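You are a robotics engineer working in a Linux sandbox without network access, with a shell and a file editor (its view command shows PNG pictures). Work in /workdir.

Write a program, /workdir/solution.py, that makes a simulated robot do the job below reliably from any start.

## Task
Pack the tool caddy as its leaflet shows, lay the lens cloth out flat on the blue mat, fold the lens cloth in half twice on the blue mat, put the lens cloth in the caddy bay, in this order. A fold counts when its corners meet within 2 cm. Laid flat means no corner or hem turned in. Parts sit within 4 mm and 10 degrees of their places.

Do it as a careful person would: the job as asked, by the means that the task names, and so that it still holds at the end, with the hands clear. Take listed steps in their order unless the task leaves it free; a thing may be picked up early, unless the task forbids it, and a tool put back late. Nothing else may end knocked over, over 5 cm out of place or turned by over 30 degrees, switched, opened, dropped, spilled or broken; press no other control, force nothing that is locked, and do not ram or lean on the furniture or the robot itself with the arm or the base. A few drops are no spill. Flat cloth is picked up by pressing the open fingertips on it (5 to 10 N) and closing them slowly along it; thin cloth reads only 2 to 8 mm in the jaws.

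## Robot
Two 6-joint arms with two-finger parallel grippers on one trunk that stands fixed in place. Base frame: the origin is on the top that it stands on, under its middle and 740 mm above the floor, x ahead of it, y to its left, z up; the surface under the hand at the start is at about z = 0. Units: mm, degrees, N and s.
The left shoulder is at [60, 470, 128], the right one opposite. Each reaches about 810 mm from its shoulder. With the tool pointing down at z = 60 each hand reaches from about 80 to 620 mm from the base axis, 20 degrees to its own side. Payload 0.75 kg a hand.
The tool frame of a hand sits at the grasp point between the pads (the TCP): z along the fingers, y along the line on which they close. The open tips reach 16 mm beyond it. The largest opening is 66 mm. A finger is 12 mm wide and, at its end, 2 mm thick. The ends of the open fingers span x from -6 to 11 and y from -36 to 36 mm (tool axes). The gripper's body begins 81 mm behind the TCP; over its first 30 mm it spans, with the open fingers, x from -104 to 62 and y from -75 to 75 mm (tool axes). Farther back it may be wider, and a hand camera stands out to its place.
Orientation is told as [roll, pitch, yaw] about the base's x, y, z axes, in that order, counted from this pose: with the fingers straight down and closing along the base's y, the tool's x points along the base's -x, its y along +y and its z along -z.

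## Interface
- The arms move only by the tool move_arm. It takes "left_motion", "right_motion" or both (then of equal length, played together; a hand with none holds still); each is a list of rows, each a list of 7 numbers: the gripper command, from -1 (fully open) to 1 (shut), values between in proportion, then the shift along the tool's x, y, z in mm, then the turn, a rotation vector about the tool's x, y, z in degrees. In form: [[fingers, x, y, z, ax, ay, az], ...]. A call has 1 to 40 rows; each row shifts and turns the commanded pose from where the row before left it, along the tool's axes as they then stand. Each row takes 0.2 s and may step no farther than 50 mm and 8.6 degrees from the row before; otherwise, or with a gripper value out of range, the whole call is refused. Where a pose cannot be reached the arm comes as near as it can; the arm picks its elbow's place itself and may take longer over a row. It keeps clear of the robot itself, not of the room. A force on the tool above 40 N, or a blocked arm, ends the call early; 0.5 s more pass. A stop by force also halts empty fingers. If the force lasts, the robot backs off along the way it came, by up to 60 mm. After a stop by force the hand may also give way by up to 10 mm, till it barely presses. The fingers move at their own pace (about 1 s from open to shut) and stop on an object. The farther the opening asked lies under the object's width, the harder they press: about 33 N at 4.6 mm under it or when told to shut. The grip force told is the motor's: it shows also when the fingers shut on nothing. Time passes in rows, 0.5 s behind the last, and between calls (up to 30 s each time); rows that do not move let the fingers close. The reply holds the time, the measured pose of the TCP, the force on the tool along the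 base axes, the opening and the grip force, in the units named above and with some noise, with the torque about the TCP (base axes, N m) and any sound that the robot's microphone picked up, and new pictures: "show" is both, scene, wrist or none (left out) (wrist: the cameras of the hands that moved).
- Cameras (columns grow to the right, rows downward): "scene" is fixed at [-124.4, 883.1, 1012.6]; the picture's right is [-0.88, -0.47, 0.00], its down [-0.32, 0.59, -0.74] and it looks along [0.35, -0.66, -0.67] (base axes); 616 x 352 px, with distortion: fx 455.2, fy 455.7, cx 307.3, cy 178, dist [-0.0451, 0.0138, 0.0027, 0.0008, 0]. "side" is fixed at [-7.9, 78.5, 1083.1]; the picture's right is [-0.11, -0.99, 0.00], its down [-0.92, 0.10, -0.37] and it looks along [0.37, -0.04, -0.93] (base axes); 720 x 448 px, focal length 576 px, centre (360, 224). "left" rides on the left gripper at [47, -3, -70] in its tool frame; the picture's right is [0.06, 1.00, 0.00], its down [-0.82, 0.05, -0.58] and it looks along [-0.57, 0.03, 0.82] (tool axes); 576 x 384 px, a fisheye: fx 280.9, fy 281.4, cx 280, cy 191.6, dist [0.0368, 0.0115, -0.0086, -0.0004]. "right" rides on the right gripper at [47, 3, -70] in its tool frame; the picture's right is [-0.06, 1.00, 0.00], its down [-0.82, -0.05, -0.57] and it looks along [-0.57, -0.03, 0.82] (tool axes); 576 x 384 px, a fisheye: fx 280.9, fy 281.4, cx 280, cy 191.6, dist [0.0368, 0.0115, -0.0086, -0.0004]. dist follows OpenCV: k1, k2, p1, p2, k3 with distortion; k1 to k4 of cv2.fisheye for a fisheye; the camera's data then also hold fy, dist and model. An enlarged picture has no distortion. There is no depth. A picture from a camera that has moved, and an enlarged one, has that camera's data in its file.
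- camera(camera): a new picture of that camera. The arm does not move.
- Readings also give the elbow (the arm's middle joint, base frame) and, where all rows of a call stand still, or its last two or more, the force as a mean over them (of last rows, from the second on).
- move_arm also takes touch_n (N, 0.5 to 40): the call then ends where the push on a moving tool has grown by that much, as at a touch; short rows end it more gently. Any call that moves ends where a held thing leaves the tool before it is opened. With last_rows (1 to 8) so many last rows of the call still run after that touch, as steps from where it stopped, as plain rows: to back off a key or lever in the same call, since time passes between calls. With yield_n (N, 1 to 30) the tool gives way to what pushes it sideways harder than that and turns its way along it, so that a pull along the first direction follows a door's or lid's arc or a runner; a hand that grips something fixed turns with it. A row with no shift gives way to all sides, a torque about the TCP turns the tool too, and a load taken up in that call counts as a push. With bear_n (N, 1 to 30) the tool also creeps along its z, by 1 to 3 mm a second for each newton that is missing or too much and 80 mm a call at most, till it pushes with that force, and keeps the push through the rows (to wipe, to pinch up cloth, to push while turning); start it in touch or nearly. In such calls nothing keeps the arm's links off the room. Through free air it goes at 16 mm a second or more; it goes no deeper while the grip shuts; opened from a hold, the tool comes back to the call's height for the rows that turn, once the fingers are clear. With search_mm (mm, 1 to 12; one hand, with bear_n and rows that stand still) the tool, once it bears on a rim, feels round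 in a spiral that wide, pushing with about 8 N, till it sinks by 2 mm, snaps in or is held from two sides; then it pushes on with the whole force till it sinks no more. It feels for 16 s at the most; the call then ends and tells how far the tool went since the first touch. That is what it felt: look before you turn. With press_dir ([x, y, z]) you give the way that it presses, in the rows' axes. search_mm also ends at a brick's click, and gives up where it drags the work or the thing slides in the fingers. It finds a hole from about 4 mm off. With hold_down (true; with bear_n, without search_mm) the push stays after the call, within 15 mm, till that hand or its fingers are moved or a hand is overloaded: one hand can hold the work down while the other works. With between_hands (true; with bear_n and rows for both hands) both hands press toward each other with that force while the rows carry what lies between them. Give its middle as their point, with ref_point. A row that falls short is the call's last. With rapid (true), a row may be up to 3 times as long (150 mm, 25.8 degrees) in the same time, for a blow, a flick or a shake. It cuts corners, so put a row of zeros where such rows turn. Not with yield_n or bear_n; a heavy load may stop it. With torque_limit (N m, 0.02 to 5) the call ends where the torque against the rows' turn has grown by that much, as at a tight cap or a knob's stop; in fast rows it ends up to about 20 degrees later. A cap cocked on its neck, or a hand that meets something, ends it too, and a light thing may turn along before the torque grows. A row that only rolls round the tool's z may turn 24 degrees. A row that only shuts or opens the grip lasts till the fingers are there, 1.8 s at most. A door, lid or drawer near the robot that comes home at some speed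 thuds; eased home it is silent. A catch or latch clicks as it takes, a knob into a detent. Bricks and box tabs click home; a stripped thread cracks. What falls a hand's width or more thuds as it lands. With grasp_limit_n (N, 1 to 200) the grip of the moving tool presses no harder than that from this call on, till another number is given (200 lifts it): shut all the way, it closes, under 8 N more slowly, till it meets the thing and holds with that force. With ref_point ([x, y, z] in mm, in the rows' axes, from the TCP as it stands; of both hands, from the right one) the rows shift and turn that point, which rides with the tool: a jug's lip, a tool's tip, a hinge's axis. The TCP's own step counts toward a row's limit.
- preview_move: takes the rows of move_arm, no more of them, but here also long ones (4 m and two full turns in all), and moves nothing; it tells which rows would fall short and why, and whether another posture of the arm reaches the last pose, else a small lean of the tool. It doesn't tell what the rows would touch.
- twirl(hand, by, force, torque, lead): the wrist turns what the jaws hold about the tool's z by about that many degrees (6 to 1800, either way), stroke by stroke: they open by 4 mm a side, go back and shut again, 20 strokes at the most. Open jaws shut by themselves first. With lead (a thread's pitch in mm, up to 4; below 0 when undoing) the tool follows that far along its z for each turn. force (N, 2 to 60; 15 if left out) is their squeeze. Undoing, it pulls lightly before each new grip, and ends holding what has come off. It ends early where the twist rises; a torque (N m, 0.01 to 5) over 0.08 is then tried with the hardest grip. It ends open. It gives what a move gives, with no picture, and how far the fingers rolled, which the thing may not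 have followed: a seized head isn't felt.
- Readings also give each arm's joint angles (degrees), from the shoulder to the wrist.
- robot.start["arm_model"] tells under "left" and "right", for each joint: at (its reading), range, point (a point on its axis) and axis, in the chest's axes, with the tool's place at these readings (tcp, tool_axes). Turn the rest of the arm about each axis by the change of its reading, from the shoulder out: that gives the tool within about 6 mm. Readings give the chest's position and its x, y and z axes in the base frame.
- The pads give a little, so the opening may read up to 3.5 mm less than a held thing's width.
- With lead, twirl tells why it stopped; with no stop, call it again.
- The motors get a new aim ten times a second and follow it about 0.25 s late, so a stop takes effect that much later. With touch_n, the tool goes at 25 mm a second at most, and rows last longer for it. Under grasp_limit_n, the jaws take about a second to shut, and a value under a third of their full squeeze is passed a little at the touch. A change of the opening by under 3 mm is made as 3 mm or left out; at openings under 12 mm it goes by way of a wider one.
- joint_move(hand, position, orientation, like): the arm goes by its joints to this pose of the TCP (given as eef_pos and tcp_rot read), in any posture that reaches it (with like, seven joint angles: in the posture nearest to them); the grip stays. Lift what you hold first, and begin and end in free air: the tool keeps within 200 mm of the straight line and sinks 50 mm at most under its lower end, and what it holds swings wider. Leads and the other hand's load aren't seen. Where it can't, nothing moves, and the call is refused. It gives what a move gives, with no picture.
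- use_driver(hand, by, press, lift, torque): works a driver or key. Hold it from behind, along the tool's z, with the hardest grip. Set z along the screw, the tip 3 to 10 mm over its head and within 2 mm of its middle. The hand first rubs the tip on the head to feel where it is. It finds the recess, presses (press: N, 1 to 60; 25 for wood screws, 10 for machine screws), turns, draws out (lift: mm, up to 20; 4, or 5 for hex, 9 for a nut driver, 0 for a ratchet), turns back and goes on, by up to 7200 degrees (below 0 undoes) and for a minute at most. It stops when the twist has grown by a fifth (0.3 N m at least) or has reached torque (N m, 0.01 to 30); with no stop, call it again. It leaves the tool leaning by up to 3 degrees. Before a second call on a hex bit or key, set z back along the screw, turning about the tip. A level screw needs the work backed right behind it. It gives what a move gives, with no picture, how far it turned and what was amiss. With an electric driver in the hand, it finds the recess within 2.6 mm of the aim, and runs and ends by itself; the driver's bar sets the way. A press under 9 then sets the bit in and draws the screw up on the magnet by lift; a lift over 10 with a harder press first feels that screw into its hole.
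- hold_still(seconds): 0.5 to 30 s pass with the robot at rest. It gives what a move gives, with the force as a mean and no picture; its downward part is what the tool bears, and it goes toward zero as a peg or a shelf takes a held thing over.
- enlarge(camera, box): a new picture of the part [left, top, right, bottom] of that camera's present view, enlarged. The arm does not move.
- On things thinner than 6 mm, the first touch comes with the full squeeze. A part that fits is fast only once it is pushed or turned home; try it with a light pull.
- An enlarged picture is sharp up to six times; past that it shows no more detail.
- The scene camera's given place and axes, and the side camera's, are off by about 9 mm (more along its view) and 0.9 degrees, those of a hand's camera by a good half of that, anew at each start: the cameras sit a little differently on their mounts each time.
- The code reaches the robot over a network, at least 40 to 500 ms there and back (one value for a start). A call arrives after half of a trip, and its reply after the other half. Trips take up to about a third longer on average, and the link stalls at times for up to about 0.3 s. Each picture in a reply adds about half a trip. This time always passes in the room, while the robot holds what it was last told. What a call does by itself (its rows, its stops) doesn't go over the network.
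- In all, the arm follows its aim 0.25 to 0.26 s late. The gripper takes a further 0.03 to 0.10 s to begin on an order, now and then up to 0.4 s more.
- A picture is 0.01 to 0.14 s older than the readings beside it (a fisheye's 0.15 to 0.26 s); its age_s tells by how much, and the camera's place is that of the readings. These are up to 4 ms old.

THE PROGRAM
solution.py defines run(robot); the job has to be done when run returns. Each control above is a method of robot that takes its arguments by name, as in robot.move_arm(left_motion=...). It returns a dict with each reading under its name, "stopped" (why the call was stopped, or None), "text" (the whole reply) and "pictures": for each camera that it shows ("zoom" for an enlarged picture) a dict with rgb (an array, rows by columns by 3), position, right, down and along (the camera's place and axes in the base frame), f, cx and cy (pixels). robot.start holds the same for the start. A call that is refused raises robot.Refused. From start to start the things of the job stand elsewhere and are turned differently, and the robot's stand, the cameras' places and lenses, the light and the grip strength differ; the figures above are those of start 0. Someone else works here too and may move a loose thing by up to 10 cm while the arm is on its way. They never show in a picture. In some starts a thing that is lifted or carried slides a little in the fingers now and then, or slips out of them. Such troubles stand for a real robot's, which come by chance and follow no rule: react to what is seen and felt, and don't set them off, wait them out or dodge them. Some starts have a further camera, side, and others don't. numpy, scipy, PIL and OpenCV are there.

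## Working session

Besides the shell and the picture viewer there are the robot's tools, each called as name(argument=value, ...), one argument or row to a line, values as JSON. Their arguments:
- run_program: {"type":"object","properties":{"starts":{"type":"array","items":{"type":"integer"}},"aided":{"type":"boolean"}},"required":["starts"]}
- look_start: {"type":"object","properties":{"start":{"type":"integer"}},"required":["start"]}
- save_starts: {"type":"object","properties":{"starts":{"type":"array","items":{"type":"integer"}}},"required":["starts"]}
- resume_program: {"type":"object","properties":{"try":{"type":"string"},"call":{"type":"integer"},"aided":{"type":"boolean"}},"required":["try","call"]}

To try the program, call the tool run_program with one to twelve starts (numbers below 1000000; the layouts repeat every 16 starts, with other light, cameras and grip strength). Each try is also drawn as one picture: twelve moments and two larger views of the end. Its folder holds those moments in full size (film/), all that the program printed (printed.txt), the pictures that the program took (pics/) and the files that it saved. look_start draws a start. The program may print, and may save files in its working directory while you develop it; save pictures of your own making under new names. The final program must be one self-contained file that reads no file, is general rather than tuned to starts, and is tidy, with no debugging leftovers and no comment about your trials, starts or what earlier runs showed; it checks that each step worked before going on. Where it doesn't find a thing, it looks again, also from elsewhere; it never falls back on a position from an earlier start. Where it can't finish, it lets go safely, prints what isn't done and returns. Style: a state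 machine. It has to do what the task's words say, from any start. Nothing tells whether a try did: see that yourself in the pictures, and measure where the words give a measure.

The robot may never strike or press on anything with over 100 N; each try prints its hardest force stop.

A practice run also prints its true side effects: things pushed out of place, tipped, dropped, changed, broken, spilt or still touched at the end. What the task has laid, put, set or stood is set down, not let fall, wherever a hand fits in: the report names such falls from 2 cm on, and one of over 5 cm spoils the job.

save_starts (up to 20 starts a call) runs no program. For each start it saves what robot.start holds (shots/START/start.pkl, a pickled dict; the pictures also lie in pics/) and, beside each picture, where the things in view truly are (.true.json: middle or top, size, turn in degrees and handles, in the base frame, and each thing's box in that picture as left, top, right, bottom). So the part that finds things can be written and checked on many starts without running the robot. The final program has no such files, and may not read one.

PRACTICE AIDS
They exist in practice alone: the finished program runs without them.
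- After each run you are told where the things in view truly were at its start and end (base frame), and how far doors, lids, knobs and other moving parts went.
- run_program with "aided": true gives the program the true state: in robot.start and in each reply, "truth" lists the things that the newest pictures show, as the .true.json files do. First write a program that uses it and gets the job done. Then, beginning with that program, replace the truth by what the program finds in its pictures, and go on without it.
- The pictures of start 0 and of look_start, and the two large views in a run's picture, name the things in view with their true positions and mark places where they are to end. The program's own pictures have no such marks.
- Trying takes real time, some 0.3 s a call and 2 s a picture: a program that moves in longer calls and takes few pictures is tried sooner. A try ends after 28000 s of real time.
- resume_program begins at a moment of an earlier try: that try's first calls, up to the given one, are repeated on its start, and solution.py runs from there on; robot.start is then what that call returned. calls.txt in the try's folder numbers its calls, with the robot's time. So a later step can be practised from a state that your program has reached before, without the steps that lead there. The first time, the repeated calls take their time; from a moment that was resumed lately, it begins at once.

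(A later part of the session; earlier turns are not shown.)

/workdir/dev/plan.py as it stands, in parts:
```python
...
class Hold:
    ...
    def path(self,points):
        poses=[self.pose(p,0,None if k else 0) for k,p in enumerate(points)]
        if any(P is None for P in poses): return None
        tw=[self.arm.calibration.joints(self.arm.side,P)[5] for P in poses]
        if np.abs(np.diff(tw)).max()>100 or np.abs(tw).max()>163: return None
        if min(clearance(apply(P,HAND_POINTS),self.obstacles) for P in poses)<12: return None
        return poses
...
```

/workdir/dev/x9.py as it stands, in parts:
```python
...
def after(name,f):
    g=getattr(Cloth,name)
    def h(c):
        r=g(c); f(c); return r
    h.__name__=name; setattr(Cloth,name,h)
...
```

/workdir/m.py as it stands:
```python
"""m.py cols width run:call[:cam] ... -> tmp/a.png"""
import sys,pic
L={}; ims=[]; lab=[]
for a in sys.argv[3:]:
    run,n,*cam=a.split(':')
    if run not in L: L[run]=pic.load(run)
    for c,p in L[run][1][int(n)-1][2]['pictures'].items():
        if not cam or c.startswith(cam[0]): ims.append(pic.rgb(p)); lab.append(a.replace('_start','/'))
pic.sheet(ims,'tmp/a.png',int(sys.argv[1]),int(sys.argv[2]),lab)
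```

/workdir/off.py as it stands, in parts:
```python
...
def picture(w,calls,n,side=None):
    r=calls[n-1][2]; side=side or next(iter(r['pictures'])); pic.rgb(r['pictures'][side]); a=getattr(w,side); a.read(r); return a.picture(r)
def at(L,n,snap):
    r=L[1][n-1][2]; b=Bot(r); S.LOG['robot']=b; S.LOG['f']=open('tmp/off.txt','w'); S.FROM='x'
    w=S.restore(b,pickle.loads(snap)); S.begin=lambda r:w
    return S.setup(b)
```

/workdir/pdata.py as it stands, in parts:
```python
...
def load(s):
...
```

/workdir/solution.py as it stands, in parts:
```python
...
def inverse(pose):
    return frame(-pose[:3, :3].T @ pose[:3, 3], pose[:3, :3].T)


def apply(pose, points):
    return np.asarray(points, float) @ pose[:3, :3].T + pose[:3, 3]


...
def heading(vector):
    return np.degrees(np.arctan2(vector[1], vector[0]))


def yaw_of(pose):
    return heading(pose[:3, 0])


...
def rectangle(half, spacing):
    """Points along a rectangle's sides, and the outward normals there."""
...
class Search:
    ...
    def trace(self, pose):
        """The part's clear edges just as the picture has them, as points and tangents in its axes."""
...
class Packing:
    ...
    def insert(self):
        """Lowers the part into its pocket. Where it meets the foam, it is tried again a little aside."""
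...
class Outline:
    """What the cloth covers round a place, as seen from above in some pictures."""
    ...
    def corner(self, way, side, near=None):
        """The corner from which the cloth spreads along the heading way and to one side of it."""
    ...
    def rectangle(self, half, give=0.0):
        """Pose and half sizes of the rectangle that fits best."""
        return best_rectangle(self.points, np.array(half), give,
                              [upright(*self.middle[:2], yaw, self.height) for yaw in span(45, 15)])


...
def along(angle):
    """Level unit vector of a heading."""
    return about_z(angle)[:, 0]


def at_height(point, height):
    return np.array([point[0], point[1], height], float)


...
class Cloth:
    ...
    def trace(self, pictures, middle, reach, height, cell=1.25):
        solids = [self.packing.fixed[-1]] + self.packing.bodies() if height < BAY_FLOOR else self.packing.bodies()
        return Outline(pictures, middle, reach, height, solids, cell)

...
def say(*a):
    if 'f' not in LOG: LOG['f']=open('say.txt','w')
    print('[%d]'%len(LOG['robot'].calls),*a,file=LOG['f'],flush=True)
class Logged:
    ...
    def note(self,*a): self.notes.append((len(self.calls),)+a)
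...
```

```bash
cd /workdir && cat z.py | head -30; for s in 80 84 85 87 90; do echo == $s; sed -n '/>> stow/,$p' runs/047_start$s/say.txt | grep -E "pinch|press|lead" | cut -c1-150 | head -4; done; echo; grep -v why runs/047_start91/say.txt | grep -B7 -A3 stopped | cut -c1-170;  grep -v why runs/047_start85/say.txt | grep -B3 -A1 stopped | cut -c1-170
```

```text
"""z.py cols size run:call[:cam] ... -> crops round the yellow, tmp/a.png"""
import sys,numpy as np,cv2,pic
cols,size=int(sys.argv[1]),int(sys.argv[2]); T=[]; L={}
for a in sys.argv[3:]:
    run,n,*cam=a.split(':')
    if run not in L: L[run]=pic.load(run)
    for c,p in L[run][1][int(n)-1][2]['pictures'].items():
        if cam and not c.startswith(cam[0]): continue
        im=np.ascontiguousarray(np.asarray(pic.rgb(p))[...,::-1]); h=cv2.cvtColor(im,cv2.COLOR_BGR2HSV)
        m=((h[...,0]>17)&(h[...,0]<36)&(h[...,1]>140)).astype(np.uint8); n,l,st,c=cv2.connectedComponentsWithStats(m); k=1+st[1:,4].argmax()
        x,y,w,hh=st[k,:4]; s=max(w,hh)*1.12
        M=np.array([[size/s,0,size/2-(x+w/2)*size/s],[0,size/s,size/2-(y+hh/2)*size/s]])
        t=cv2.warpAffine(im,M,(size,size),flags=cv2.INTER_CUBIC); g=np.median(im[l==k][:,2]); t=np.clip((t.astype(np.float32)/g-.35)*300,0,255).astype(np.uint8)
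        cv2.putText(t,a.replace('_start','/'),(2,12),0,.45,(255,0,255)); T.append(t)
T+=[T[0]*0]*(-len(T)%cols); cv2.imwrite('tmp/a.png',np.vstack([np.hstack(T[i:i+cols]) for i in range(0,len(T),cols)]))
== 80
[334]     lead r 350,107,53 o31.9 F4,7,1 | 246,172,5 241,167,15 233,167,12 242,162,4 open 0.26 top 29
[337]     press r F-7,-13,8 off [2.3 1.2 2. ] tilt [ 0.3 -0.8]
[339]     lead r 335,106,22 o3.4 F-1,-3,-1 | 246,172,5 242,167,16 234,167,12 243,162,4 open 0.24 top 33
[339]     pinch r at 334,107,2 G20 o3.4
== 84
[350]     lead r 347,62,49 o31.6 F-3,-4,-2 | 243,135,3 238,120,11 233,125,8 238,125,5 open 0.26 top 25
[353]     press r F-7,-14,9 off [-0.1  0.1  0.7] tilt [ 0.3 -0.4]
[355]     lead r 331,63,19 o3.4 F1,2,-1 | 243,135,3 253,127,12 247,131,10 246,126,7 open 0.23 top 34
[355]     pinch r at 332,63,2 G20 o3.4
== 85
[335]     lead r 347,126,50 o32.1 F0,1,-1 | 228,172,4 238,163,15 220,166,16 227,175,11 open 0.27 top 31
[338]     press r F-5,-10,8 off [4.  3.2 1. ] tilt [ 0.6 -0.9]
[340]     lead r 331,123,20 o1.9 F0,-1,0 | 228,172,4 239,167,15 220,167,16 228,175,11 open 0.26 top 34
[340]     pinch r at 331,124,2 G20 o1.9
== 87
[335]     lead r 342,60,47 o32.4 F-4,-6,-2 | 233,120,6 228,100,17 220,112,3 222,110,3 open 0.26 top 27
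[338]     press r F-8,-14,8 off [4.1 4.9 1.3] tilt [ 0.4 -0.6]
[340]     lead r 327,62,21 o1.6 F-3,-4,-1 | 233,120,6 247,112,13 222,111,5 225,111,5 open 0.25 top 37
[340]     pinch r at 326,61,2 G20 o1.6
== 90
[323]     lead r 342,9,55 o31.6 F3,3,1 | 226,65,7 234,44,13 212,50,17 213,50,10 open 0.27 top 29
[326]     press r F-7,-12,7 off [4.  4.4 0.7] tilt [ 0.1 -0.4]
[328]     lead r 326,4,15 o2.0 F-3,-3,-1 | 226,65,8 241,52,10 216,51,17 213,49,11 open 0.26 top 26
[328]     pinch r at 326,6,2 G20 o2.0

[121] release left battery  t=353 cpu=0.1
[121] choose multimeter at [ 238.3 -408.6   -0. ] yaw 4 lean 0 open 66 t=353 cpu=0.0
[122]     seen True 0.91 0.95 0.91
[122] approach multimeter at [ 238.1 -409.     0.6] yaw 4 lean 1 open 66 t=358 cpu=0.1
[123]     settle True [-0.7  0.1 -0.5] [ 0.1  0.3 -0.1]
[124] take multimeter  t=363 cpu=0.1
[124] feel multimeter  t=363 cpu=0.0
[125]   call move_arm stopped: stopped in row 7 (right hand): the held thing left the tool; the commanded pose is now the
[125] carry multimeter  t=366 cpu=0.4
[125] set_down multimeter  t=366 cpu=0.0
[129]     caddy (114, 0.98, array([-0. , -0.4, -0.1, -0. ,  0. ,  0.1])) bias [-0.   0.   0.1]
--
[214] << inspect area 0.789 lacking 64.4 at 495,201,3 t=645 cpu=0.8
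[214] >> turn_over
[214]   plan 0 [('l', -1, 8), ('r', 1, 4)]
[217]     lead l 264,254,48 o36.5 F-2,2,-2 r 273,31,48 o37.2 F0,0,0 | 452,266,3 257,266,6 262,19,4 441,45,3 open 0.77 top 28
[217]     fitted [-0.9 -2. ] G28 aside -12
[217]     fitted [-2.  -0.1] G28 aside 12
[220]     press l F0,3,18 off [-1.3 -1.2  0. ] tilt [-0.1  0.2] r F0,-1,18 off [1.3 0.2 0.8] tilt [-0.1 -0.3]
[221]   call move_arm stopped: stopped in row 4 (left hand): the force on the tool passed its limit at 40 N (the readings
[224]     lead l 285,254,19 o1.4 F0,1,0 r 289,32,18 o1.6 F0,0,-1 | 451,266,3 284,264,32 289,23,23 440,45,3 open 0.66 top 32
[224]     pinch l at 284,252,2 G28 o1.4 r at 288,32,2 G28 o1.6
[226]     lead l 146,237,250 o1.4 F1,-1,0 r 147,31,249 o1.6 F1,9,5 | 145,274,27 146,247,262 147,20,252 165,30,16 open 0.17 top 262
[231]     fitted [-1.5  0.2] G28 aside -12
[231]     fitted [-0.7  2.6] G28 aside 12
[234]     press l F-4,6,16 off [-0.2 -0.6  0.1] tilt [-0.1 -0.2] r F-3,-8,9 off [0.5 4.5 1.9] tilt [ 0.2 -1. ]
[235]   call move_arm stopped: stopped in row 5 (left hand): the force on the tool passed its limit at 40 N (the readings
[238]     lead l 266,296,18 o1.6 F2,-2,-1 r 247,77,20 o0.0 F-3,-6,-2 | 450,310,3 268,307,29 214,70,3 419,77,3 open 0.79 top 29
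```

```bash
cd /workdir && grep -v why runs/047_start91/say.txt | sed -n '/set_down multimeter/,/>> find/p' | grep -v "settle\|held in" | cut -c1-150 | head -32; python3 z.py 5 300 047_start80:334 047_start84:350 047_start85:335 047_start87:335 047_start90:323 047_start80:339 047_start84:355 047_start85:340 047_start87:340 047_start90:328
```

```text
[125] set_down multimeter  t=366 cpu=0.0
[129]     caddy (114, 0.98, array([-0. , -0.4, -0.1, -0. ,  0. ,  0.1])) bias [-0.   0.   0.1]
[129] release multimeter  t=376 cpu=0.1
[129] lost multimeter  t=376 cpu=0.0
[129] choose multimeter  t=376 cpu=0.0
[130]     seen False 0.00 0.95 0.91
[131]     seen False 0.86 0.95 0.91
[131] survey None  t=383 cpu=0.6
[131] choose multimeter at [ 239.4 -411.6    0.2] yaw 3 lean 0 open 66 t=383 cpu=0.0
[132]     seen True 0.86 0.95 0.91
[132] approach multimeter at [ 239.3 -411.9    0.7] yaw 3 lean 1 open 66 t=387 cpu=0.1
[135] take multimeter  t=394 cpu=0.1
[135] feel multimeter  t=394 cpu=0.0
[136]     caddy (55, 1.0, array([ 0.1,  0. , -0. , -0. , -0. , -0.1])) bias [-0. -0.  0.]
[136] carry multimeter  t=402 cpu=0.5
[137]     caddy (55, 1.0, array([-0.1, -0.2, -0. , -0. ,  0. , -0. ])) bias [0.1 0.1 0. ]
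[140] align multimeter off [ 0.2  0.5 16.4] F [ 1.1  1.1 -1.2] t=410 cpu=0.1
[141] insert multimeter off [-0.7 -0.5  5.3] F [0.7  1.31 1.54] t=412 cpu=0.0
[142] sink multimeter off [-0.8 -0.8  0.1] F [1.04 1.71 6.66] t=414 cpu=0.0
[145]     caddy (114, 0.97, array([ 0.5,  0.9, -0.1,  0. , -0. ,  0.1])) bias [-0.1 -0.1  0.1]
[145] release multimeter  t=420 cpu=0.1
[145] choose tip pack at [ 514.4 -292.1   -0. ] yaw 41 lean 0 open 40 t=420 cpu=0.0
[146]     seen True 0.95 0.91
[146] approach tip pack at [ 511.5 -293.5    0.8] yaw 39 lean 0 open 40 t=424 cpu=0.1
[150] take tip pack  t=432 cpu=0.1
[150] feel tip pack  t=432 cpu=0.0
[151]     caddy (66, 0.92, array([-1.1, -1. , -0.2, -0. ,  0. , -0. ])) bias [0.5 0.3 0.1]
[151] carry tip pack  t=439 cpu=0.3
[152]     caddy (34, 0.92, array([-0.8,  0.1,  0. ,  0. ,  0. ,  0.1])) bias [ 0.4 -0.  -0.1]
[154] align tip pack off [-0.   0.4 15.9] F [ 0.6  0.7 -0.4] t=445 cpu=0.1
[155] insert tip pack off [-0.2  0.9  7.6] F [0.56 1.04 2.12] t=447 cpu=0.0
[156] sink tip pack off [-0.2  0.7  0.1] F [0.56 0.6  2.32] t=449 cpu=0.0
```

View /workdir/tmp/a.png

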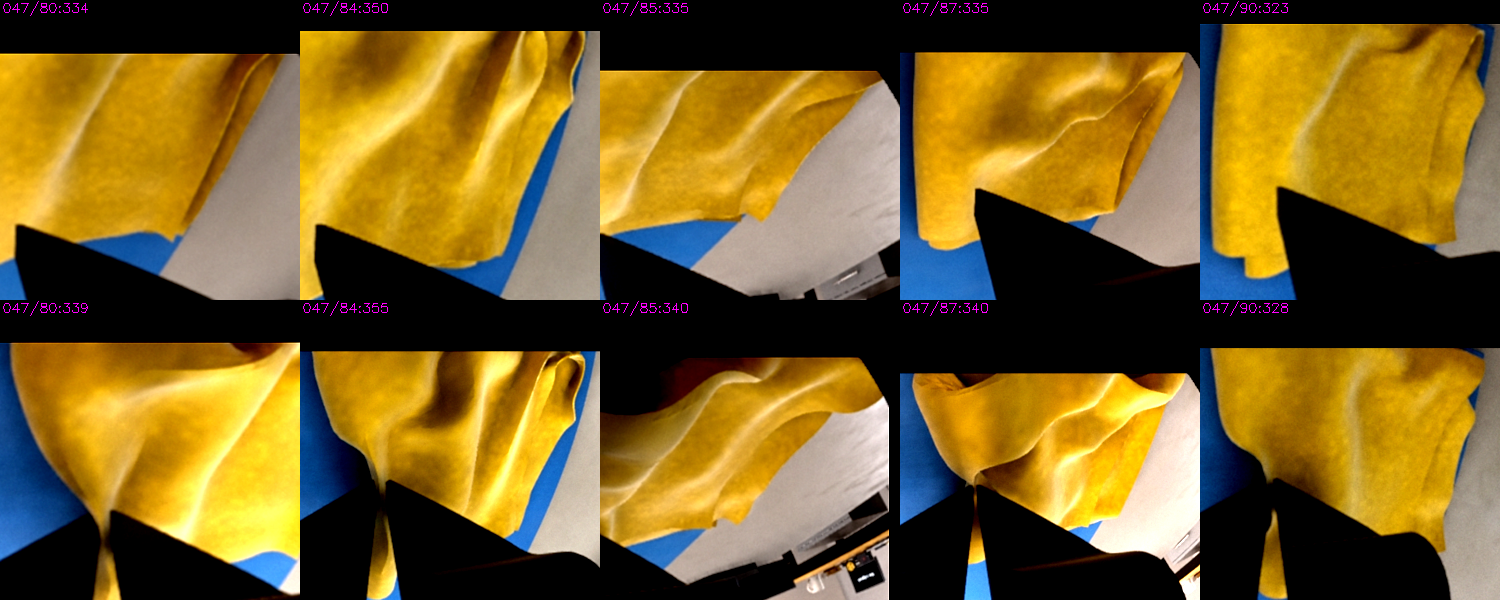

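```bash
cd /workdir && cat > tmp/when.py <<'EOF'
import sys,pic,numpy as np
run=sys.argv[1]; start,calls,notes=pic.load(run)[:3]
last={}
states={n[0]:n[2] for n in notes if n[1]=='state'}
for i,(name,kw,r) in enumerate(calls,1):
    for t in r.get('truth') or []:
        if t['name'] in ('caddy bay','tool caddy','blue mat'):
            v=np.r_[t.get('centre') or t.get('top'),t['yaw']]
            k=t['name']
            if k in last and np.abs(v-last[k][1]).max()>0.9: print(k,'between',last[k][0],i,last[k][1],v,[s for n,s in states.items() if n<i][-1])
            last[k]=(i,v)
EOF
for s in 91 87; do PYTHONPATH=. python3 tmp/when.py 047_start$s; done; grep -v why runs/047_start91/say.txt | sed -n '/>> find/,/>> inspect/p' | cut -c1-170
```

```text
[175] >> find
[179]   overview area 0.459 in view 0.89 | true 206,-443,1 214,-555,1 453,-524,1 442,-446,1 open 0.42 top 40
[179] << find  t=519 cpu=1.4
[179] >> fetch
[179]   plan 0 [('r', 1, 4)]
[181]     lead r 260,-466,47 o43.9 F-1,0,0 | 206,-443,1 214,-555,1 453,-524,1 442,-446,1 open 0.42 top 40
[189]   overview area 0.829 in view 0.87 | true 133,-155,1 39,-371,4 275,-424,3 320,-277,4 open 0.78 top 16
[189] << fetch  t=559 cpu=1.4
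[189] >> lift
[189]   plan 0 [('l', 1, 24)]
[189]   plan 0 [('l', 1, 24), ('r', -1, 12)]
[192]     lead l 133,-186,48 o32.0 F1,-4,1 r 300,-295,46 o31.9 F-1,-1,-2 | 133,-155,1 39,-371,4 275,-424,3 320,-277,4 open 0.78 top 16
[195]     press l F-1,11,5 off [-0.5 -6.3  0.2] tilt [ 0.1 -1. ] r F-4,-2,8 off [1.  0.3 1.6] tilt [0.4 0.1]
[197]     lead l 134,-185,16 o2.2 F-1,5,-1 r 300,-295,19 o2.2 F1,0,-2 | 134,-151,22 40,-354,4 273,-424,4 312,-295,5 open 0.72 top 27
[197]     pinch l at 119,-191,1 G41 o2.2 r at 291,-307,1 G41 o2.2
[198]     lead l 148,-95,252 o2.2 F-2,6,-3 r 180,-285,252 o2.2 F1,1,2 | 170,-72,255 128,-80,50 194,-311,47 191,-299,241 open 0.15 top 261
[198] << lift  t=593 cpu=0.4
[198] >> lay
[198]   plan 0 [('l', 1, 0), ('r', -1, 28)]
[199]     lead l 144,255,250 o2.2 F1,0,0 r 146,64,251 o2.2 F0,3,1 | 167,272,265 159,274,44 140,33,41 154,50,237 open 0.14 top 268
[200]     lead l 144,255,250 o2.2 F-1,0,-1 r 145,55,250 o2.2 F2,9,3 | 
[201]     lead l 144,255,250 o2.2 F-1,-1,0 r 144,48,250 o2.2 F2,9,3 | 
[202]     lead l 144,255,250 o2.2 F-1,-3,-1 r 142,42,250 o2.2 F1,12,2 | 
[203]     lead l 144,254,250 o2.3 F-1,-5,-2 r 142,35,249 o2.2 F1,16,3 | 
[204]     lead l 381,262,19 o2.2 F1,-4,0 r 377,44,19 o2.2 F4,8,0 | 404,279,34 217,276,6 203,35,2 386,41,10 open 0.77 top 37
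[207]     press l F-4,2,5 off [-0.4 -7.6  4.2] tilt [-0.5  0.2] r F-6,-6,5 off [-0.7  4.9  2.1] tilt [ 0.4 -0.8]
[209]     lead l 448,261,47 o31.4 F2,-1,1 r 449,35,50 o33.2 F6,6,2 | 452,267,3 257,266,6 262,19,4 441,45,3 open 0.77 top 28
[210] << lay  t=626 cpu=0.4
[210] >> inspectTraceback (most recent call last):
  File "/workdir/tmp/when.py", line 1, in <module>
    import sys,pic,numpy as np
  File "/workdir/pic.py", line 1, in <module>
    import sys,glob,pickle,os,cv2,numpy as np
ModuleNotFoundError: No module named 'cv2'
Traceback (most recent call last):
  File "/workdir/tmp/when.py", line 1, in <module>
    import sys,pic,numpy as np
  File "/workdir/pic.py", line 1, in <module>
    import sys,glob,pickle,os,cv2,numpy as np
ModuleNotFoundError: No module named 'cv2'
```

```bash
cd /workdir && echo $PYTHONPATH; for s in 91 87; do PYTHONPATH=.:$PYTHONPATH python3 tmp/when.py 047_start$s; done
```

```text
caddy bay between 197 198 [ 482. -140.    7.  -90.] [ 477. -136.    7.  -93.] lift
tool caddy between 197 198 [ 392. -140.   14.  -90.] [ 387. -132.   14.  -93.] lift
caddy bay between 218 219 [ 482. -140.    7.  -90.] [ 481. -139.    7.  -91.] lift
tool caddy between 218 219 [ 392. -140.   14.  -90.] [ 391. -138.   14.  -91.] lift
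```

```bash
cd /workdir && python3 m.py 3 1500 047_start91:188 047_start91:192 047_start91:197 047_start87:213 047_start87:218 2>&1 | tail -2; grep -v why runs/047_start87/say.txt | sed -n '/>> fetch/,/<< lift/p' | cut -c1-170 | tail -9; grep -n "^CADDY\|^ROUND_BAY\|^BAY_\|^FOAM" -A1 src/d_fixtures.py
```

```text
[210] >> lift
[210]   plan 0 [('l', 1, 24)]
[210]   plan 0 [('l', 1, 24), ('r', -1, 32)]
[213]     lead l 137,-185,46 o32.0 F-2,8,-2 r 305,-284,49 o31.9 F-3,0,-1 | 139,-159,1 46,-374,4 274,-456,5 322,-265,4 open 0.84 top 25
[216]     press l F-1,12,7 off [ 0.9 -3.9  0.9] tilt [ 0.  -0.9] r F-5,-1,9 off [ 1.5 -1.7  1.5] tilt [0.4 0.1]
[218]     lead l 140,-189,17 o2.0 F0,0,-1 r 304,-285,20 o2.0 F-1,0,-1 | 148,-161,13 46,-367,4 272,-457,5 312,-283,5 open 0.79 top 27
[218]     pinch l at 125,-193,1 G41 o2.0 r at 296,-298,1 G41 o2.0
[219]     lead l 148,-97,251 o1.8 F0,-1,-1 r 182,-281,254 o1.8 F1,-1,0 | 169,-83,240 111,-79,58 178,-311,42 190,-290,239 open 0.14 top 260
[219] << lift  t=661 cpu=0.5
6:FOAM_TOP, POCKET_FLOOR, RIM_TOP = 24.2, 12.6, 27.0
7:CADDY_HALF = np.array([178.0, 106.0])
8:BAY_MIDDLE, BAY_HALF, BAY_FLOOR = np.array([90.0, 0.0]), np.array([82.0, 100.0]), 7.0
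9-MAT_HALF, MAT_TOP = 155.0, 2.0
```

View /workdir/tmp/a.png

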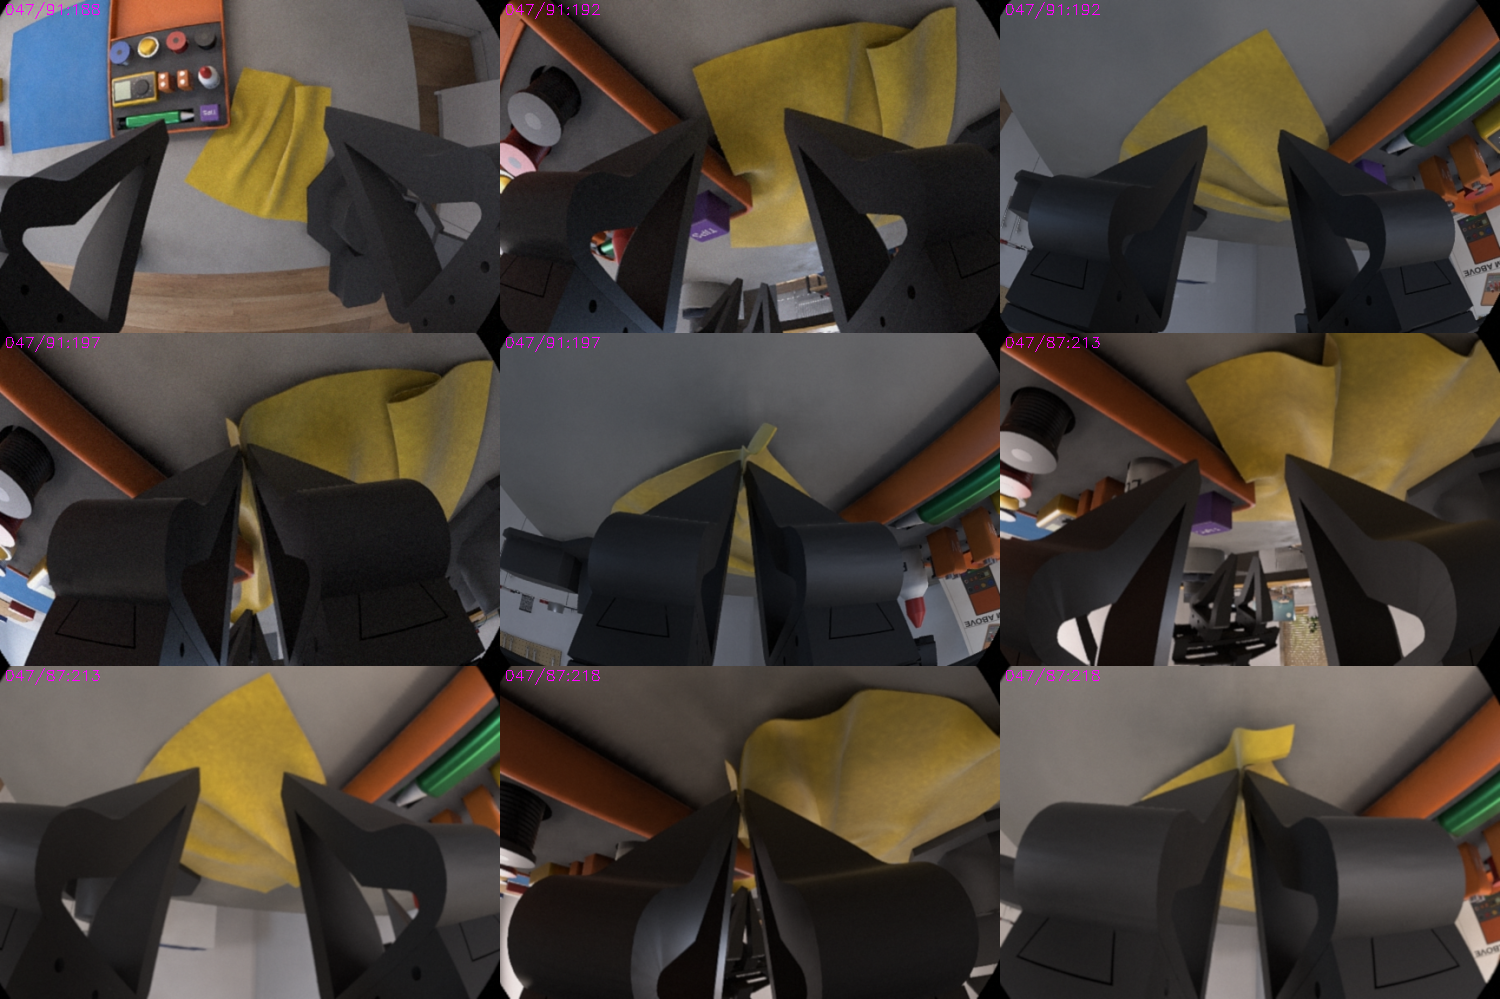

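```bash
cd /workdir && for s in 80 82 83 84 86 87 88 90; do echo == $s; tac runs/047_start$s/say.txt | sed '/>> fold_twice/q' | tac | sed '/<< check_second/q' | grep -E "lead|overview" | tail -6 | sed -E 's/ F[-0-9,]+//g; s/open.*//; s/area.*true//; s/ +/ /g' | awk '{print}' | tail -5; done
```

```text
== 80
[319] lead l 262,137,19 o4.0 r 259,62,20 o1.9 | 246,172,5 272,161,17 275,161,29 245,159,13 
[320] lead l 248,139,50 o27.9 r 243,60,48 o27.9 | 246,172,5 250,163,20 238,165,18 242,162,6 
[324] lead l 282,139,52 o11.8 | 246,172,5 250,163,20 238,165,18 242,162,6 
[329] lead l 255,141,51 o66.0 | 246,172,5 241,167,15 233,167,12 242,162,4 
[331] overview 246,172,5 241,167,15 233,167,12 242,162,4 
== 82
[305] lead l 255,30,18 o8.2 r 254,-40,17 o1.8 | 233,65,3 254,30,24 254,43,29 236,52,18 
[306] lead l 239,32,50 o27.7 r 238,-42,49 o28.3 | 233,65,3 238,22,12 228,49,24 234,55,13 
[310] lead l 274,31,52 o11.7 | 233,65,3 238,22,12 228,49,24 234,55,13 
[315] lead l 249,33,53 o66.0 | 234,65,3 242,24,5 226,56,13 233,57,8 
[317] overview 234,65,3 242,24,5 226,56,13 233,57,8 
== 83
[348] lead l 261,84,17 o2.2 r 254,11,18 o2.0 | 246,107,3 262,106,18 269,108,24 255,114,7 
[349] lead l 245,87,47 o27.9 r 239,10,48 o27.9 | 246,107,3 250,107,15 260,111,34 255,114,8 
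[353] lead l 282,83,51 o12.0 | 246,107,3 250,107,15 260,111,34 255,114,8 
[358] lead l 255,87,53 o65.8 | 246,107,3 245,113,12 201,110,7 255,115,6 
[360] overview 245,107,3 245,113,12 200,110,7 255,115,6 
== 84
[335] lead l 263,95,17 o2.0 r 260,23,20 o2.2 | 243,135,3 267,114,36 267,119,39 239,124,11 
[336] lead l 248,96,49 o28.0 r 244,21,48 o27.6 | 243,135,3 236,117,12 232,126,8 238,125,6 
[340] lead l 282,96,52 o12.0 | 243,135,3 236,117,12 232,126,8 238,125,6 
[345] lead l 256,95,53 o65.9 | 243,135,3 238,120,11 233,126,8 238,125,5 
[347] overview 243,135,3 238,120,11 233,125,8 238,125,5 
== 86
[319] lead l 251,31,18 o2.5 r 251,-38,18 o2.0 | 231,71,8 253,53,18 248,66,38 238,66,14 
[320] lead l 237,31,49 o28.4 r 238,-40,49 o27.5 | 231,72,5 241,48,25 219,66,12 236,67,5 
[324] lead l 273,31,53 o12.4 | 231,72,5 241,48,25 219,66,12 236,67,5 
[329] lead l 245,30,52 o66.0 | 231,73,5 238,47,25 220,66,10 236,67,5 
[331] overview 231,73,5 238,47,25 220,66,10 236,67,5 
== 87
[320] lead l 253,84,16 o3.8 r 253,8,19 o1.6 | 233,119,9 261,101,12 254,93,27 221,110,5 
[321] lead l 239,85,49 o27.5 r 240,6,50 o28.4 | 233,120,8 238,97,21 219,109,10 222,110,5 
[325] lead l 274,85,53 o12.4 | 233,120,8 238,97,21 219,109,10 222,110,5 
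[330] lead l 248,85,53 o66.1 | 233,120,6 227,100,17 219,112,3 221,110,3 
[332] overview 233,120,6 228,100,17 220,112,3 222,110,3 
== 88
[298] lead l 258,71,18 o2.7 r 255,-3,20 o2.7 | 237,111,7 260,84,14 269,103,24 244,100,17 
[299] lead l 244,74,48 o28.5 r 240,-5,49 o27.7 | 237,111,7 240,87,22 225,105,16 241,106,9 
[303] lead l 278,71,53 o12.5 | 237,111,7 240,87,22 225,105,16 241,106,9 
[308] lead l 252,73,52 o65.9 | 237,111,7 226,94,22 228,109,6 243,107,7 
[310] overview 237,111,7 226,94,22 228,109,6 243,107,7 
== 90
[308] lead l 245,32,18 o1.8 r 248,-45,18 o1.6 | 227,65,8 246,42,21 251,59,35 213,50,11 
[309] lead l 231,33,48 o27.6 r 232,-47,49 o27.6 | 226,65,7 232,43,13 211,50,18 213,50,10 
[313] lead l 266,35,52 o11.6 | 226,65,7 232,43,13 211,50,18 213,50,10 
[318] lead l 239,34,53 o65.6 | 226,65,7 234,44,13 212,50,17 213,50,10 
[320] overview 226,65,7 234,44,13 212,50,17 213,50,10 
```

```bash
cd /workdir && python3 res.py 046 | sed -E 's/X \| //g' | cut -c1-260; python3 f2.py 046 | cut -c1-200
```

```text
68 0.98 n26,45 | F1 -8,-7,0 -9,8,11 | F2 z7 7,-9,5 20,-6,3 4,-11,19 (20/23) | bay z13 1,-11,13 14,-24,8 -32,-6,24 (49/51) | n0,41 | end z17 -3,-13,24 0,-20,18 -24,-6,22 (27/28)
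69 0.99 n-2,73 | F1 -5,-14,14 -10,-55,7 | F2 z3 4,-5,13 1,-4,14 -8,-12,9 (14/15) | bay z9 2,-11,22 4,-15,17 -23,-8,14 (27/28) | n0,40 | end z9 0,-16,22 0,-15,26 -20,-11,13 (22/24)
70 0.96 F1 6,-19,11 -6,15,5 | F2 z3 7,-5,7 14,12,7 11,-12,10 (24/24) | n12,-7 | F2 z3 4,-7,6 10,7,2 9,-16,12 (23/25) | bay z10 0,-9,14 8,3,10 -1,-23,17 (27/28) | n0,54 | end z11 -3,-11,20 0,3,15 -6,-23,25 (26/28)
71 0.96 F1 -5,-1,11 -8,13,10 | F2 z3 6,1,5 30,15,2 24,-18,15 (33/35) | n23,-10 | F2 z3 -3,-5,4 17,14,3 16,-16,14 (30/31) | n18,-5 | F2 z3 -16,-8,4 4,14,4 7,-13,13 (29/29) | n17,3 | F2 z3 -11,-7,4 12,13,4 9,-12,15 (30/30) | bay z8 -11,-3,10 7,13,9 -7,-8,22 (25/
72 0.97 F1 -7,-7,8 -8,18,7 | n0,-14 | F1 -7,-7,8 -4,11,8 | F2 z3 6,-6,8 16,10,4 6,-9,11 (21/22) | bay z8 5,-10,16 19,-4,15 -18,-20,16 (40/40) | n0,37 | end z8 2,-10,18 12,-5,29 -20,-19,15 (34/37)
73 0.99 F1 -13,-1,5 -13,20,8 | n1,-19 | F1 -6,4,6 -6,9,10 | F1 -1,4,7 0,20,0 | F1 -1,4,7 -1,43,1 | F1 -1,4,7 -5,67,9 | F1 -1,4,7 -4,86,0 | [368] FAILED the cloth could not be folded a secon
74 0.96 [145] FAILED there is no way to pick up the tip pa | n9,14 | F1 4,-8,9 -6,6,2 | F2 z4 -4,-7,4 3,7,5 -3,-2,21 (15/19) | bay z12 -4,-8,10 4,2,13 -6,-6,27 (12/18) | n0,52 | end z14 -2,-10,14 2,0,14 -10,-10,37 (15/27)
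75 0.96 F1 -14,-6,7 -7,12,8 | F1 -11,-9,6 -11,27,4 | F2 z4 12,-7,5 11,9,4 3,-21,21 (31/35) | bay z10 1,-8,10 1,10,9 -8,-19,27 (30/35) | n1,53 | end z10 0,-7,9 0,11,10 -11,-18,34 (31/39)
76 0.98 F1 -4,-6,11 -10,-11,-3 | F2 z3 2,-2,5 33,-8,5 25,2,5 (33/34) | n20,0 | F2 z3 -1,-2,5 26,-8,5 11,4,9 (27/27) | n14,0 | F2 z3 -8,-1,4 19,-5,8 4,7,10 (27/27) | bay z8 -5,-1,9 5,-4,14 -3,11,14 (17/17) | n0,51 | end z8 -2,-2,13 0,-14,19 -1,9,23 (23/23)
77 0.98 F1 8,3,6 10,-8,12 | n20,6 | F1 20,9,0 10,-8,12 | n20,-5 | F1 23,5,2 10,-8,12 | n19,-4 | F1 19,6,0 10,-8,12 | F1 20,5,0 5,3,4 | F1 20,8,-2 6,1,-2 | F1 20,8,-2 8,21,-3 | F2 z4 -14,9,4 17,7,15 -4,-12,16 (31/32) | n16,-2 | F2 z5 -20,8,5 6,7,19 -10,-12,9 (2
78 0.99 F1 -7,-5,12 -25,-27,14 | F2 z3 6,-4,5 -10,-25,5 -3,6,25 (31/37) | bay z8 7,-5,15 -10,-25,10 -10,2,30 (27/33) | n1,48 | end z8 0,-7,23 -8,-25,10 -5,2,30 (27/33)
79 0.96 F1 -8,-1,-1 -7,17,11 | n-1,-14 | F1 -6,1,1 -4,8,10 | F2 z3 7,0,4 13,12,9 5,-3,9 (17/18) | bay z8 -2,0,9 7,11,14 0,-2,14 (14/15) | n0,45 | end z8 -2,0,9 0,14,21 -3,-1,22 (15/19)
68 tips -10,-29,17  -4,-111,18 2.7 2.1 | outer -11,-13,16 >  -3,-15,20 >   4,-11,19 | inner -11,-25,32 >  21, -8, 5 >  20, -6, 3 | c0 moved [0 1]
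69 tips -19,-13,17 -18,-92,17 8.6 1.8 | outer -21,-15,20 > -10,-19,17 >  -9,-12, 9 | inner  -2, -7,29 >   5, -8,12 >   0, -4,14 | c0 moved [-1 -7]
70 tips -16,-20,18 -14,-99,18 2.6 1.9 | outer -18,-16,26 >   4,-22,18 >  11,-12,10 | inner -18,  6,37 >  14,  8,12 >  14, 12, 7 | c0 moved [ 0 -5]
71 tips -21,-19,16 -21,-97,19 1.8 2.4 | outer -24,-18,27 > -32,-23,30 >  24,-18,15 | inner -23, 14,28 > -23, 12,30 >  30, 15, 2 | c0 moved [-1 -3]
72 tips -10,-23,20 -12,-97,19 1.9 1.7 | outer -11,-12,23 >   6,-15,11 >   6, -8,11 | inner  -5,  9,25 >  17,  9, 6 >  16, 11, 4 | c0 moved [-1 -3]
74 tips -19,-15,18 -21,-98,18 2.6 2.6 | outer -20,  0,17 > -13, -9,20 >  -3, -2,21 | inner -19,  7,28 >   4,  6, 7 >   3,  7, 5 | c0 moved [ 0 -5]
75 tips -11,-27,18 -21,-102,20 2.4 2.4 | outer -11,-20,15 > -10,-22,16 >   3,-21,21 | inner  -2,  8,24 >  12,  9, 3 >  11,  9, 4 | c0 moved [0 0]
76 tips -17,-18,18 -12,-109,15 2.2 2.4 | outer -20,  1,27 >  13,  5,13 >  25,  2, 5 | inner -20,-13,34 >  31, -8, 5 >  33, -8, 5 | c0 moved [ 0 -1]
77 tips -24,-10,17 -19,-93,22 2.2 1.9 | outer -26,-14,25 >  -1,-20,14 >  -2,-11,16 | inner -28,  7,21 >  13,  7,16 >  19,  8,15 | c0 moved [0 0]
78 tips -16,-12,18 -18,-85,20 2.9 1.9 | outer -15,  5,16 > -13,  6,23 >  -3,  6,25 | inner  -7,-24,14 >  -4,-24, 5 > -10,-25, 5 | c0 moved [ 0 -7]
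79 tips -12,-20,17 -13,-99,19 1.7 2.1 | outer -14,-14,23 >   6,-12, 8 >   5, -3, 9 | inner -20,  1,24 >  13, 12, 9 >  13, 12, 9 | c0 moved [-1 -4]
```

```bash
cd /workdir && sed -n '/>> fold_twice/,/<< check_second/p' runs/047_start80/say.txt | grep -v "why" | cut -c1-170 | head -24; echo; sed -n '/>> fold_twice/,/<< check_second/p' runs/047_start82/say.txt | grep -v "why" | cut -c1-170 | head -12;  sed -n '/>> fold_twice/,/<< check_second/p' runs/047_start86/say.txt | grep -v "why" | cut -c1-170 | head -12
```

```text
[289] >> fold_twice
[289]   plan 0 [('l', -1, -16), ('r', -1, 36)]
[293]     lead l 476,129,50 o34.1 F1,-1,-1 r 476,51,49 o37.2 F0,1,-1 | 247,178,5 484,158,3 481,158,14 244,168,12 open 0.50 top 15
[293]     fitted [ 1. -1.] G25 aside 32
[294] << fold_twice  t=835 cpu=0.9
[294] >> check_first_fold
[298]   overview area 0.518 in view 1.00 | true 247,178,5 484,158,3 481,158,14 244,168,12 open 0.50 top 15
[298]     miss 0,-4,0 at 262,150,-3 lower 365,165 85.4
[298] << check_first_fold shape 363,109 -2.4 [244.4 123.5] t=853 cpu=0.8
[298] >> fold_twice
[298]   plan 0 [('l', -1, -16), ('r', -1, 36)]
[302]     lead l 474,128,48 o34.1 F-3,1,-2 r 477,51,50 o37.2 F3,3,0 | 247,178,5 484,158,3 481,158,14 244,168,12 open 0.50 top 15
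[302]     fitted [1.  0.5] G25 aside 32
[303] << fold_twice  t=874 cpu=0.9
[303] >> check_first_fold
[307]   overview area 0.519 in view 1.00 | true 247,178,5 484,158,3 481,158,14 244,168,12 open 0.50 top 15
[307]     miss 0,-4,0 at 262,150,-3 lower 365,165 85.4
[307] << check_first_fold shape 363,109 -2.4 [244.9 124.2] t=892 cpu=0.8
[307] >> fold_twice
[307]   plan 0 [('l', -1, -16), ('r', -1, 36)]
[311]     lead l 473,129,49 o34.1 F-4,3,-2 r 479,53,49 o37.2 F7,6,-1 | 247,178,5 484,158,3 481,158,14 244,168,12 open 0.50 top 15
[311]     fitted [ 2.  -0.6] G25 aside 32
[311]     fitted [ 1.9 -2.1] G28 aside -10
[314]     press l F1,1,12 off [-0.4 -0.6  1.2] tilt [0.4 0.3] r F-10,-12,10 off [2.8 1.7 2. ] tilt [ 0.2 -0.5]

[279] >> fold_twice
[279]   plan 0 [('l', -1, -28), ('r', 1, -16)]
[282]     lead l 467,25,51 o33.7 F2,-1,0 r 478,-45,49 o36.9 F-4,-3,-2 | 232,68,3 477,49,3 474,59,13 239,62,16 open 0.51 top 17
[282]     fitted [-1.4  2.5] G25 aside 32
[282]     fitted [ 3.8 -6.6] G28 aside -10
[285]     press l F-5,5,9 off [ 2.  -1.1  2.8] tilt [0.6 0.7] r F-6,-6,10 off [0.  0.2 0.9] tilt [-0.2  0.1]
[287]   call move_arm stopped: stopped in row 4 (right hand): the held thing left the tool; the commanded pose is now the
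[287]     lead l 443,29,18 o3.1 F-1,0,0 r 466,-51,20 o0.5 F-4,-3,-1 | 232,68,3 447,41,31 446,66,32 239,60,16 open 0.48 top 33
[287]     pinch l at 449,26,2 G25 o3.1 r at 465,-51,2 G28 o0.5
[289]     lead r 483,-54,50 o37.4 F1,1,-1 | 232,68,3 447,41,31 446,66,32 239,60,16 open 0.48 top 33
[292] << fold_twice  t=908 cpu=1.0
[292] >> check_first_fold
[293] >> fold_twice
[293]   plan 0 [('l', -1, -28), ('r', 1, -16)]
[296]     lead l 461,38,52 o34.0 F-6,4,-2 r 476,-30,50 o36.6 F-1,0,0 | 230,76,9 473,66,3 460,75,3 238,74,10 open 0.50 top 15
[296]     fitted [-0.   0.5] G25 aside 32
[296]     fitted [ 4.1 -3.9] G28 aside -10
[299]     press l F-7,7,8 off [ 2.1 -1.9  1.1] tilt [0.6 0.3] r F-3,-4,14 off [1.4 0.7 1.7] tilt [-0.3  0.5]
[301]   call move_arm stopped: stopped in row 4 (right hand): the held thing left the tool; the commanded pose is now the
[301]     lead l 438,38,19 o2.5 F-2,1,0 r 461,-34,20 o0.0 F-5,-3,-2 | 231,75,8 438,58,15 445,68,33 240,70,10 open 0.46 top 35
[301]     pinch l at 445,37,2 G25 o2.5 r at 460,-34,2 G28 o0.0
[303]     lead r 479,-34,49 o37.0 F6,6,1 | 231,75,8 438,58,16 445,68,33 240,70,10 open 0.46 top 35
[306] << fold_twice  t=868 cpu=1.0
[306] >> check_first_fold
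```

```bash
cd /workdir && cat off.py; cat tmp/hemtest.py | head -30
```

```text
"""offline: restore the program's state at a logged cloth state"""
import pic,pickle,numpy as np,solution as S
from solution import *
class Stop(Exception): pass
class Bot:
    Refused=Stop
    def __init__(s,r): s.start=r; s.calls=[]
    def __getattr__(s,n): raise Stop(n)
def states(run,name):
    st,calls,notes=L=pic.load(run)
    return L,[(n[0],notes[i+1][2]) for i,n in enumerate(notes) if n[1]=='state' and n[2]==name]
def picture(w,calls,n,side=None):
    r=calls[n-1][2]; side=side or next(iter(r['pictures'])); pic.rgb(r['pictures'][side]); a=getattr(w,side); a.read(r); return a.picture(r)
def at(L,n,snap):
    r=L[1][n-1][2]; b=Bot(r); S.LOG['robot']=b; S.LOG['f']=open('tmp/off.txt','w'); S.FROM='x'
    w=S.restore(b,pickle.loads(snap)); S.begin=lambda r:w
    return S.setup(b)
import sys,glob,re,numpy as np
sys.path.insert(0,'.')
import off,pic,solution as S
from solution import *
for d in sorted(glob.glob('runs/046_*')):
    L,sts=off.states(d,'fold_once'); n,snap=sts[-1]; calls=L[1]
    txt=[l for l in open(d+'/say.txt') if 'why' not in l]; i=[k for k,l in enumerate(txt) if '>> fold_once' in l][-1]
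    j=next(k for k in range(i,len(txt)) if ' pinch ' in txt[k]); look=int(txt[j+1][1:4])
    w,p,c=off.at(L,n,snap); o=Outline.__new__(Outline); note=[x for x in L[2] if x[1]=='outline' and x[0]<=n][-1]
    o.points=note[2].astype(float); o.height=3; o.middle=o.points.mean(0); C0=note[3][0]
    sq=o.rectangle((121,121))[0]; way=yaw_of(sq)+90; fitted=o.hem(sq@upright(0,120,90)); hem=upright(*fitted[:2,3],way)
    goal=w.mat@upright(c.NEAR_HEM+120,c.FOLDED_HEM,90)
    seen=c.trace([off.picture(w,calls,look,s) for s in ('left','right')],goal[:3,3],190,3)
    motion=seen.hem(goal@upright(11,0))@inverse(fitted)
    S.LOG['robot'].calls=calls[:look]; C1=S.true_cloth(w)[0]; k=np.argsort(-C0[:,1])[:2]; k=k[np.argsort(C0[k,0])]
    print(d[-2:],'err',*[(apply(motion,C0[q])-C1[q])[:2].round(0) for q in k],'lag %.0f'%apply(inverse(goal),(motion@hem)[:3,3])[0],'x %.0f'%-apply(inverse(goal),(motion@hem)[:3,3])[1],'yaw %.1f -> %.1f'%(way-90,yaw_of(motion@hem)-90),'hem-square %.1f'%(yaw_of(fitted)-way))
```

```bash
cd /workdir && cat > tmp/match.py <<'EOF'
import sys,glob,re,numpy as np
sys.path.insert(0,'.')
import off,pic,solution as S
from solution import *
from scipy.spatial import cKDTree
T=[]
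for d in sorted(glob.glob('runs/047_*')):
    L,sts=off.states(d,'fold_twice'); n,snap=sts[0]; calls=L[1]
    txt=[l for l in open(d+'/say.txt') if 'why' not in l]; i=[k for k,l in enumerate(txt) if '>> fold_twice' in l][0]
    j=next(k for k in range(i,len(txt)) if ' lead ' in txt[k]); look=int(txt[j][1:4])
    w,p,c=off.at(L,n,snap); note=[x for x in L[2] if x[1]=='outline' and x[0]<=n][-1]; P=note[2].astype(float); tree=cKDTree(P[:,:2]); C=note[3][0]
    out=[]
    for side in ('left','right'):
        pc=off.picture(w,calls,look,side); tip=getattr(w,side).tip; anchor=at_height(tip+(-18,0,0),2)
        close=c.trace([pc],anchor,90,4); q=close.points[np.linalg.norm(close.points-anchor,axis=1)<60]
        dist=tree.query(q[:,:2])[0] if len(q) else [99]
        out.append('%s n%d med %.1f'%(side[0],len(q),np.median(dist)))
        if d[-2:] in('80','82','86','84'):
            im=np.zeros((300,300,3),np.uint8); f=lambda a:tuple(np.round((150-(a[1]-anchor[1])*2,150-(a[0]-anchor[0])*2)).astype(int).tolist())
            for a in P: cv2.circle(im,f(a),1,(0,255,0),-1)
            for a in close.points: cv2.circle(im,f(a),1,(0,0,255),-1)
            for a in C: cv2.circle(im,f(a),4,(255,255,255),1)
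            cv2.circle(im,f(anchor),3,(255,128,0),-1); cv2.putText(im,d[-2:]+side,(2,12),0,.45,(255,0,255)); T.append(im)
    print(d[-2:],*out)
cv2.imwrite('tmp/a.png',np.vstack([np.hstack(T[:4]),np.hstack(T[4:])]))
EOF
python3 tmp/match.py
```

```text
80 l n95 med 0.8 r n109 med 8.6
81 l n97 med 1.4 r n72 med 1.2
82 l n98 med 1.3 r n73 med 0.9
83 l n96 med 0.7 r n72 med 1.3
84 l n99 med 1.8 r n80 med 1.8
85 l n91 med 1.2 r n109 med 2.8
86 l n100 med 1.0 r n73 med 0.8
87 l n93 med 0.8 r n74 med 1.4
88 l n91 med 2.1 r n75 med 0.7
89 l n97 med 0.7 r n111 med 3.6
90 l n95 med 1.3 r n74 med 1.2
91 l n96 med 1.3 r n73 med 1.0
```

View /workdir/tmp/a.png

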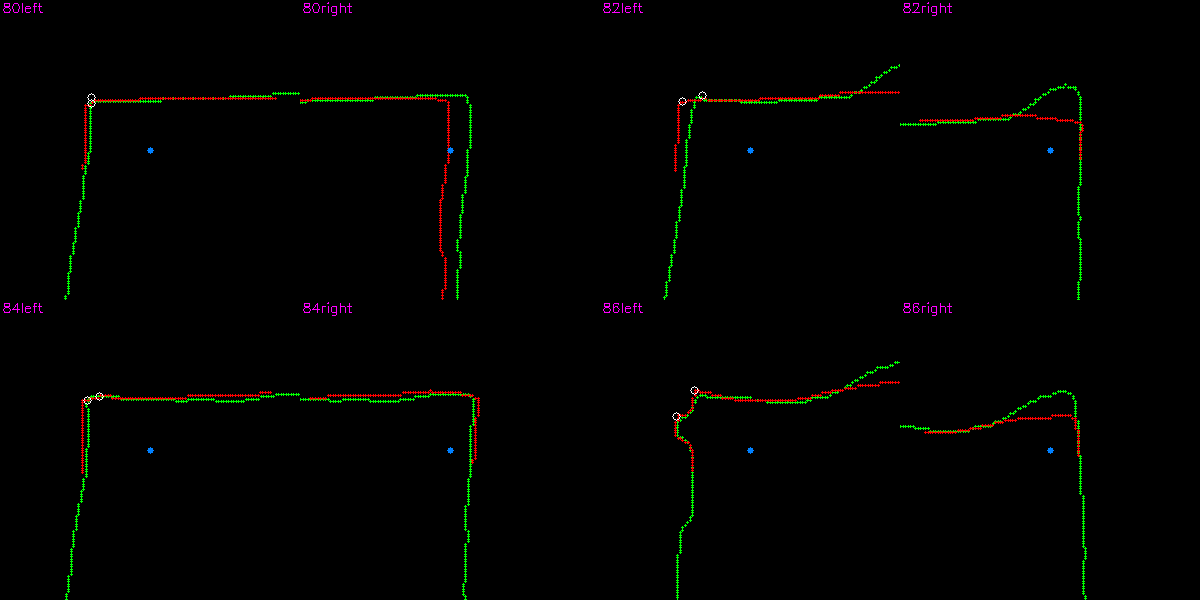

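```bash
cd /workdir && cat > tmp/lat.py <<'EOF'
import sys,glob,re,numpy as np
sys.path.insert(0,'.')
import off,pic,solution as S
from solution import *
for d in sorted(glob.glob('runs/%s_*'%sys.argv[1])):
    L,sts=off.states(d,'fold_twice'); n,snap=sts[-1]
    notes=[x for x in L[2] if x[1]=='outline']; note=[x for x in notes if x[0]<=n][-1]; after=[x for x in notes if x[0]>n]
    if not after: continue
    P=note[2].astype(float); C=note[3][0]; C1=after[0][3][0]
    o=Outline.__new__(Outline); o.points=P; o.height=4; o.middle=P.mean(0); o.depth=lambda p:0
    strip=o.rectangle((120,60),10)[0]; loc=apply(inverse(strip),P)
    def edge(x,side,w=4): q=P[(abs(loc[:,0]-x)<w)&(loc[:,1]*side>0)]; return q.mean(0)
    way=heading(edge(-90,-1)-edge(90,-1)); left=along(way-90)
    far=o.corner(way,1).point; near=o.corner(way+180,-1).point
    k=np.argsort(C[:,0]); nb,fb=k[:2],k[2:]
    print(d[-2:],'way-strip %.1f'%((way-180-yaw_of(strip)+180)%360-180),'corners %.0f'%((near-far)@left),'edges %.0f'%((edge(-104,1)-edge(104,1))@left),'true before %.0f'%((C[nb].mean(0)-C[fb].mean(0))@left),'needed %.0f'%((C1[nb].mean(0)-C1[fb].mean(0))@left), 'beyond %.0f'%((C1[fb].mean(0)-C1[nb].mean(0))@along(way)))
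EOF
python3 tmp/lat.py 047
```

```text
80 way-strip -0.3 corners 3 edges 3 true before 3 needed 0 beyond 7
81 way-strip -0.7 corners 11 edges 33 true before 11 needed -1 beyond 1
82 way-strip 0.7 corners 6 edges 3 true before 10 needed 21 beyond -1
83 way-strip 0.1 corners 4 edges 4 true before 4 needed 1 beyond 27
84 way-strip -0.2 corners 7 edges 7 true before 8 needed 7 beyond 5
85 way-strip 0.0 corners -4 edges -2 true before -3 needed 9 beyond -2
86 way-strip 1.9 corners 9 edges 8 true before 15 needed 13 beyond 5
87 way-strip -0.3 corners 4 edges 4 true before 10 needed 9 beyond 4
88 way-strip -0.5 corners 6 edges 7 true before 17 needed 8 beyond 13
90 way-strip -0.1 corners 2 edges -0 true before 4 needed 11 beyond -3
91 way-strip -0.2 corners -2 edges -2 true before 1 needed -12 beyond 2
```

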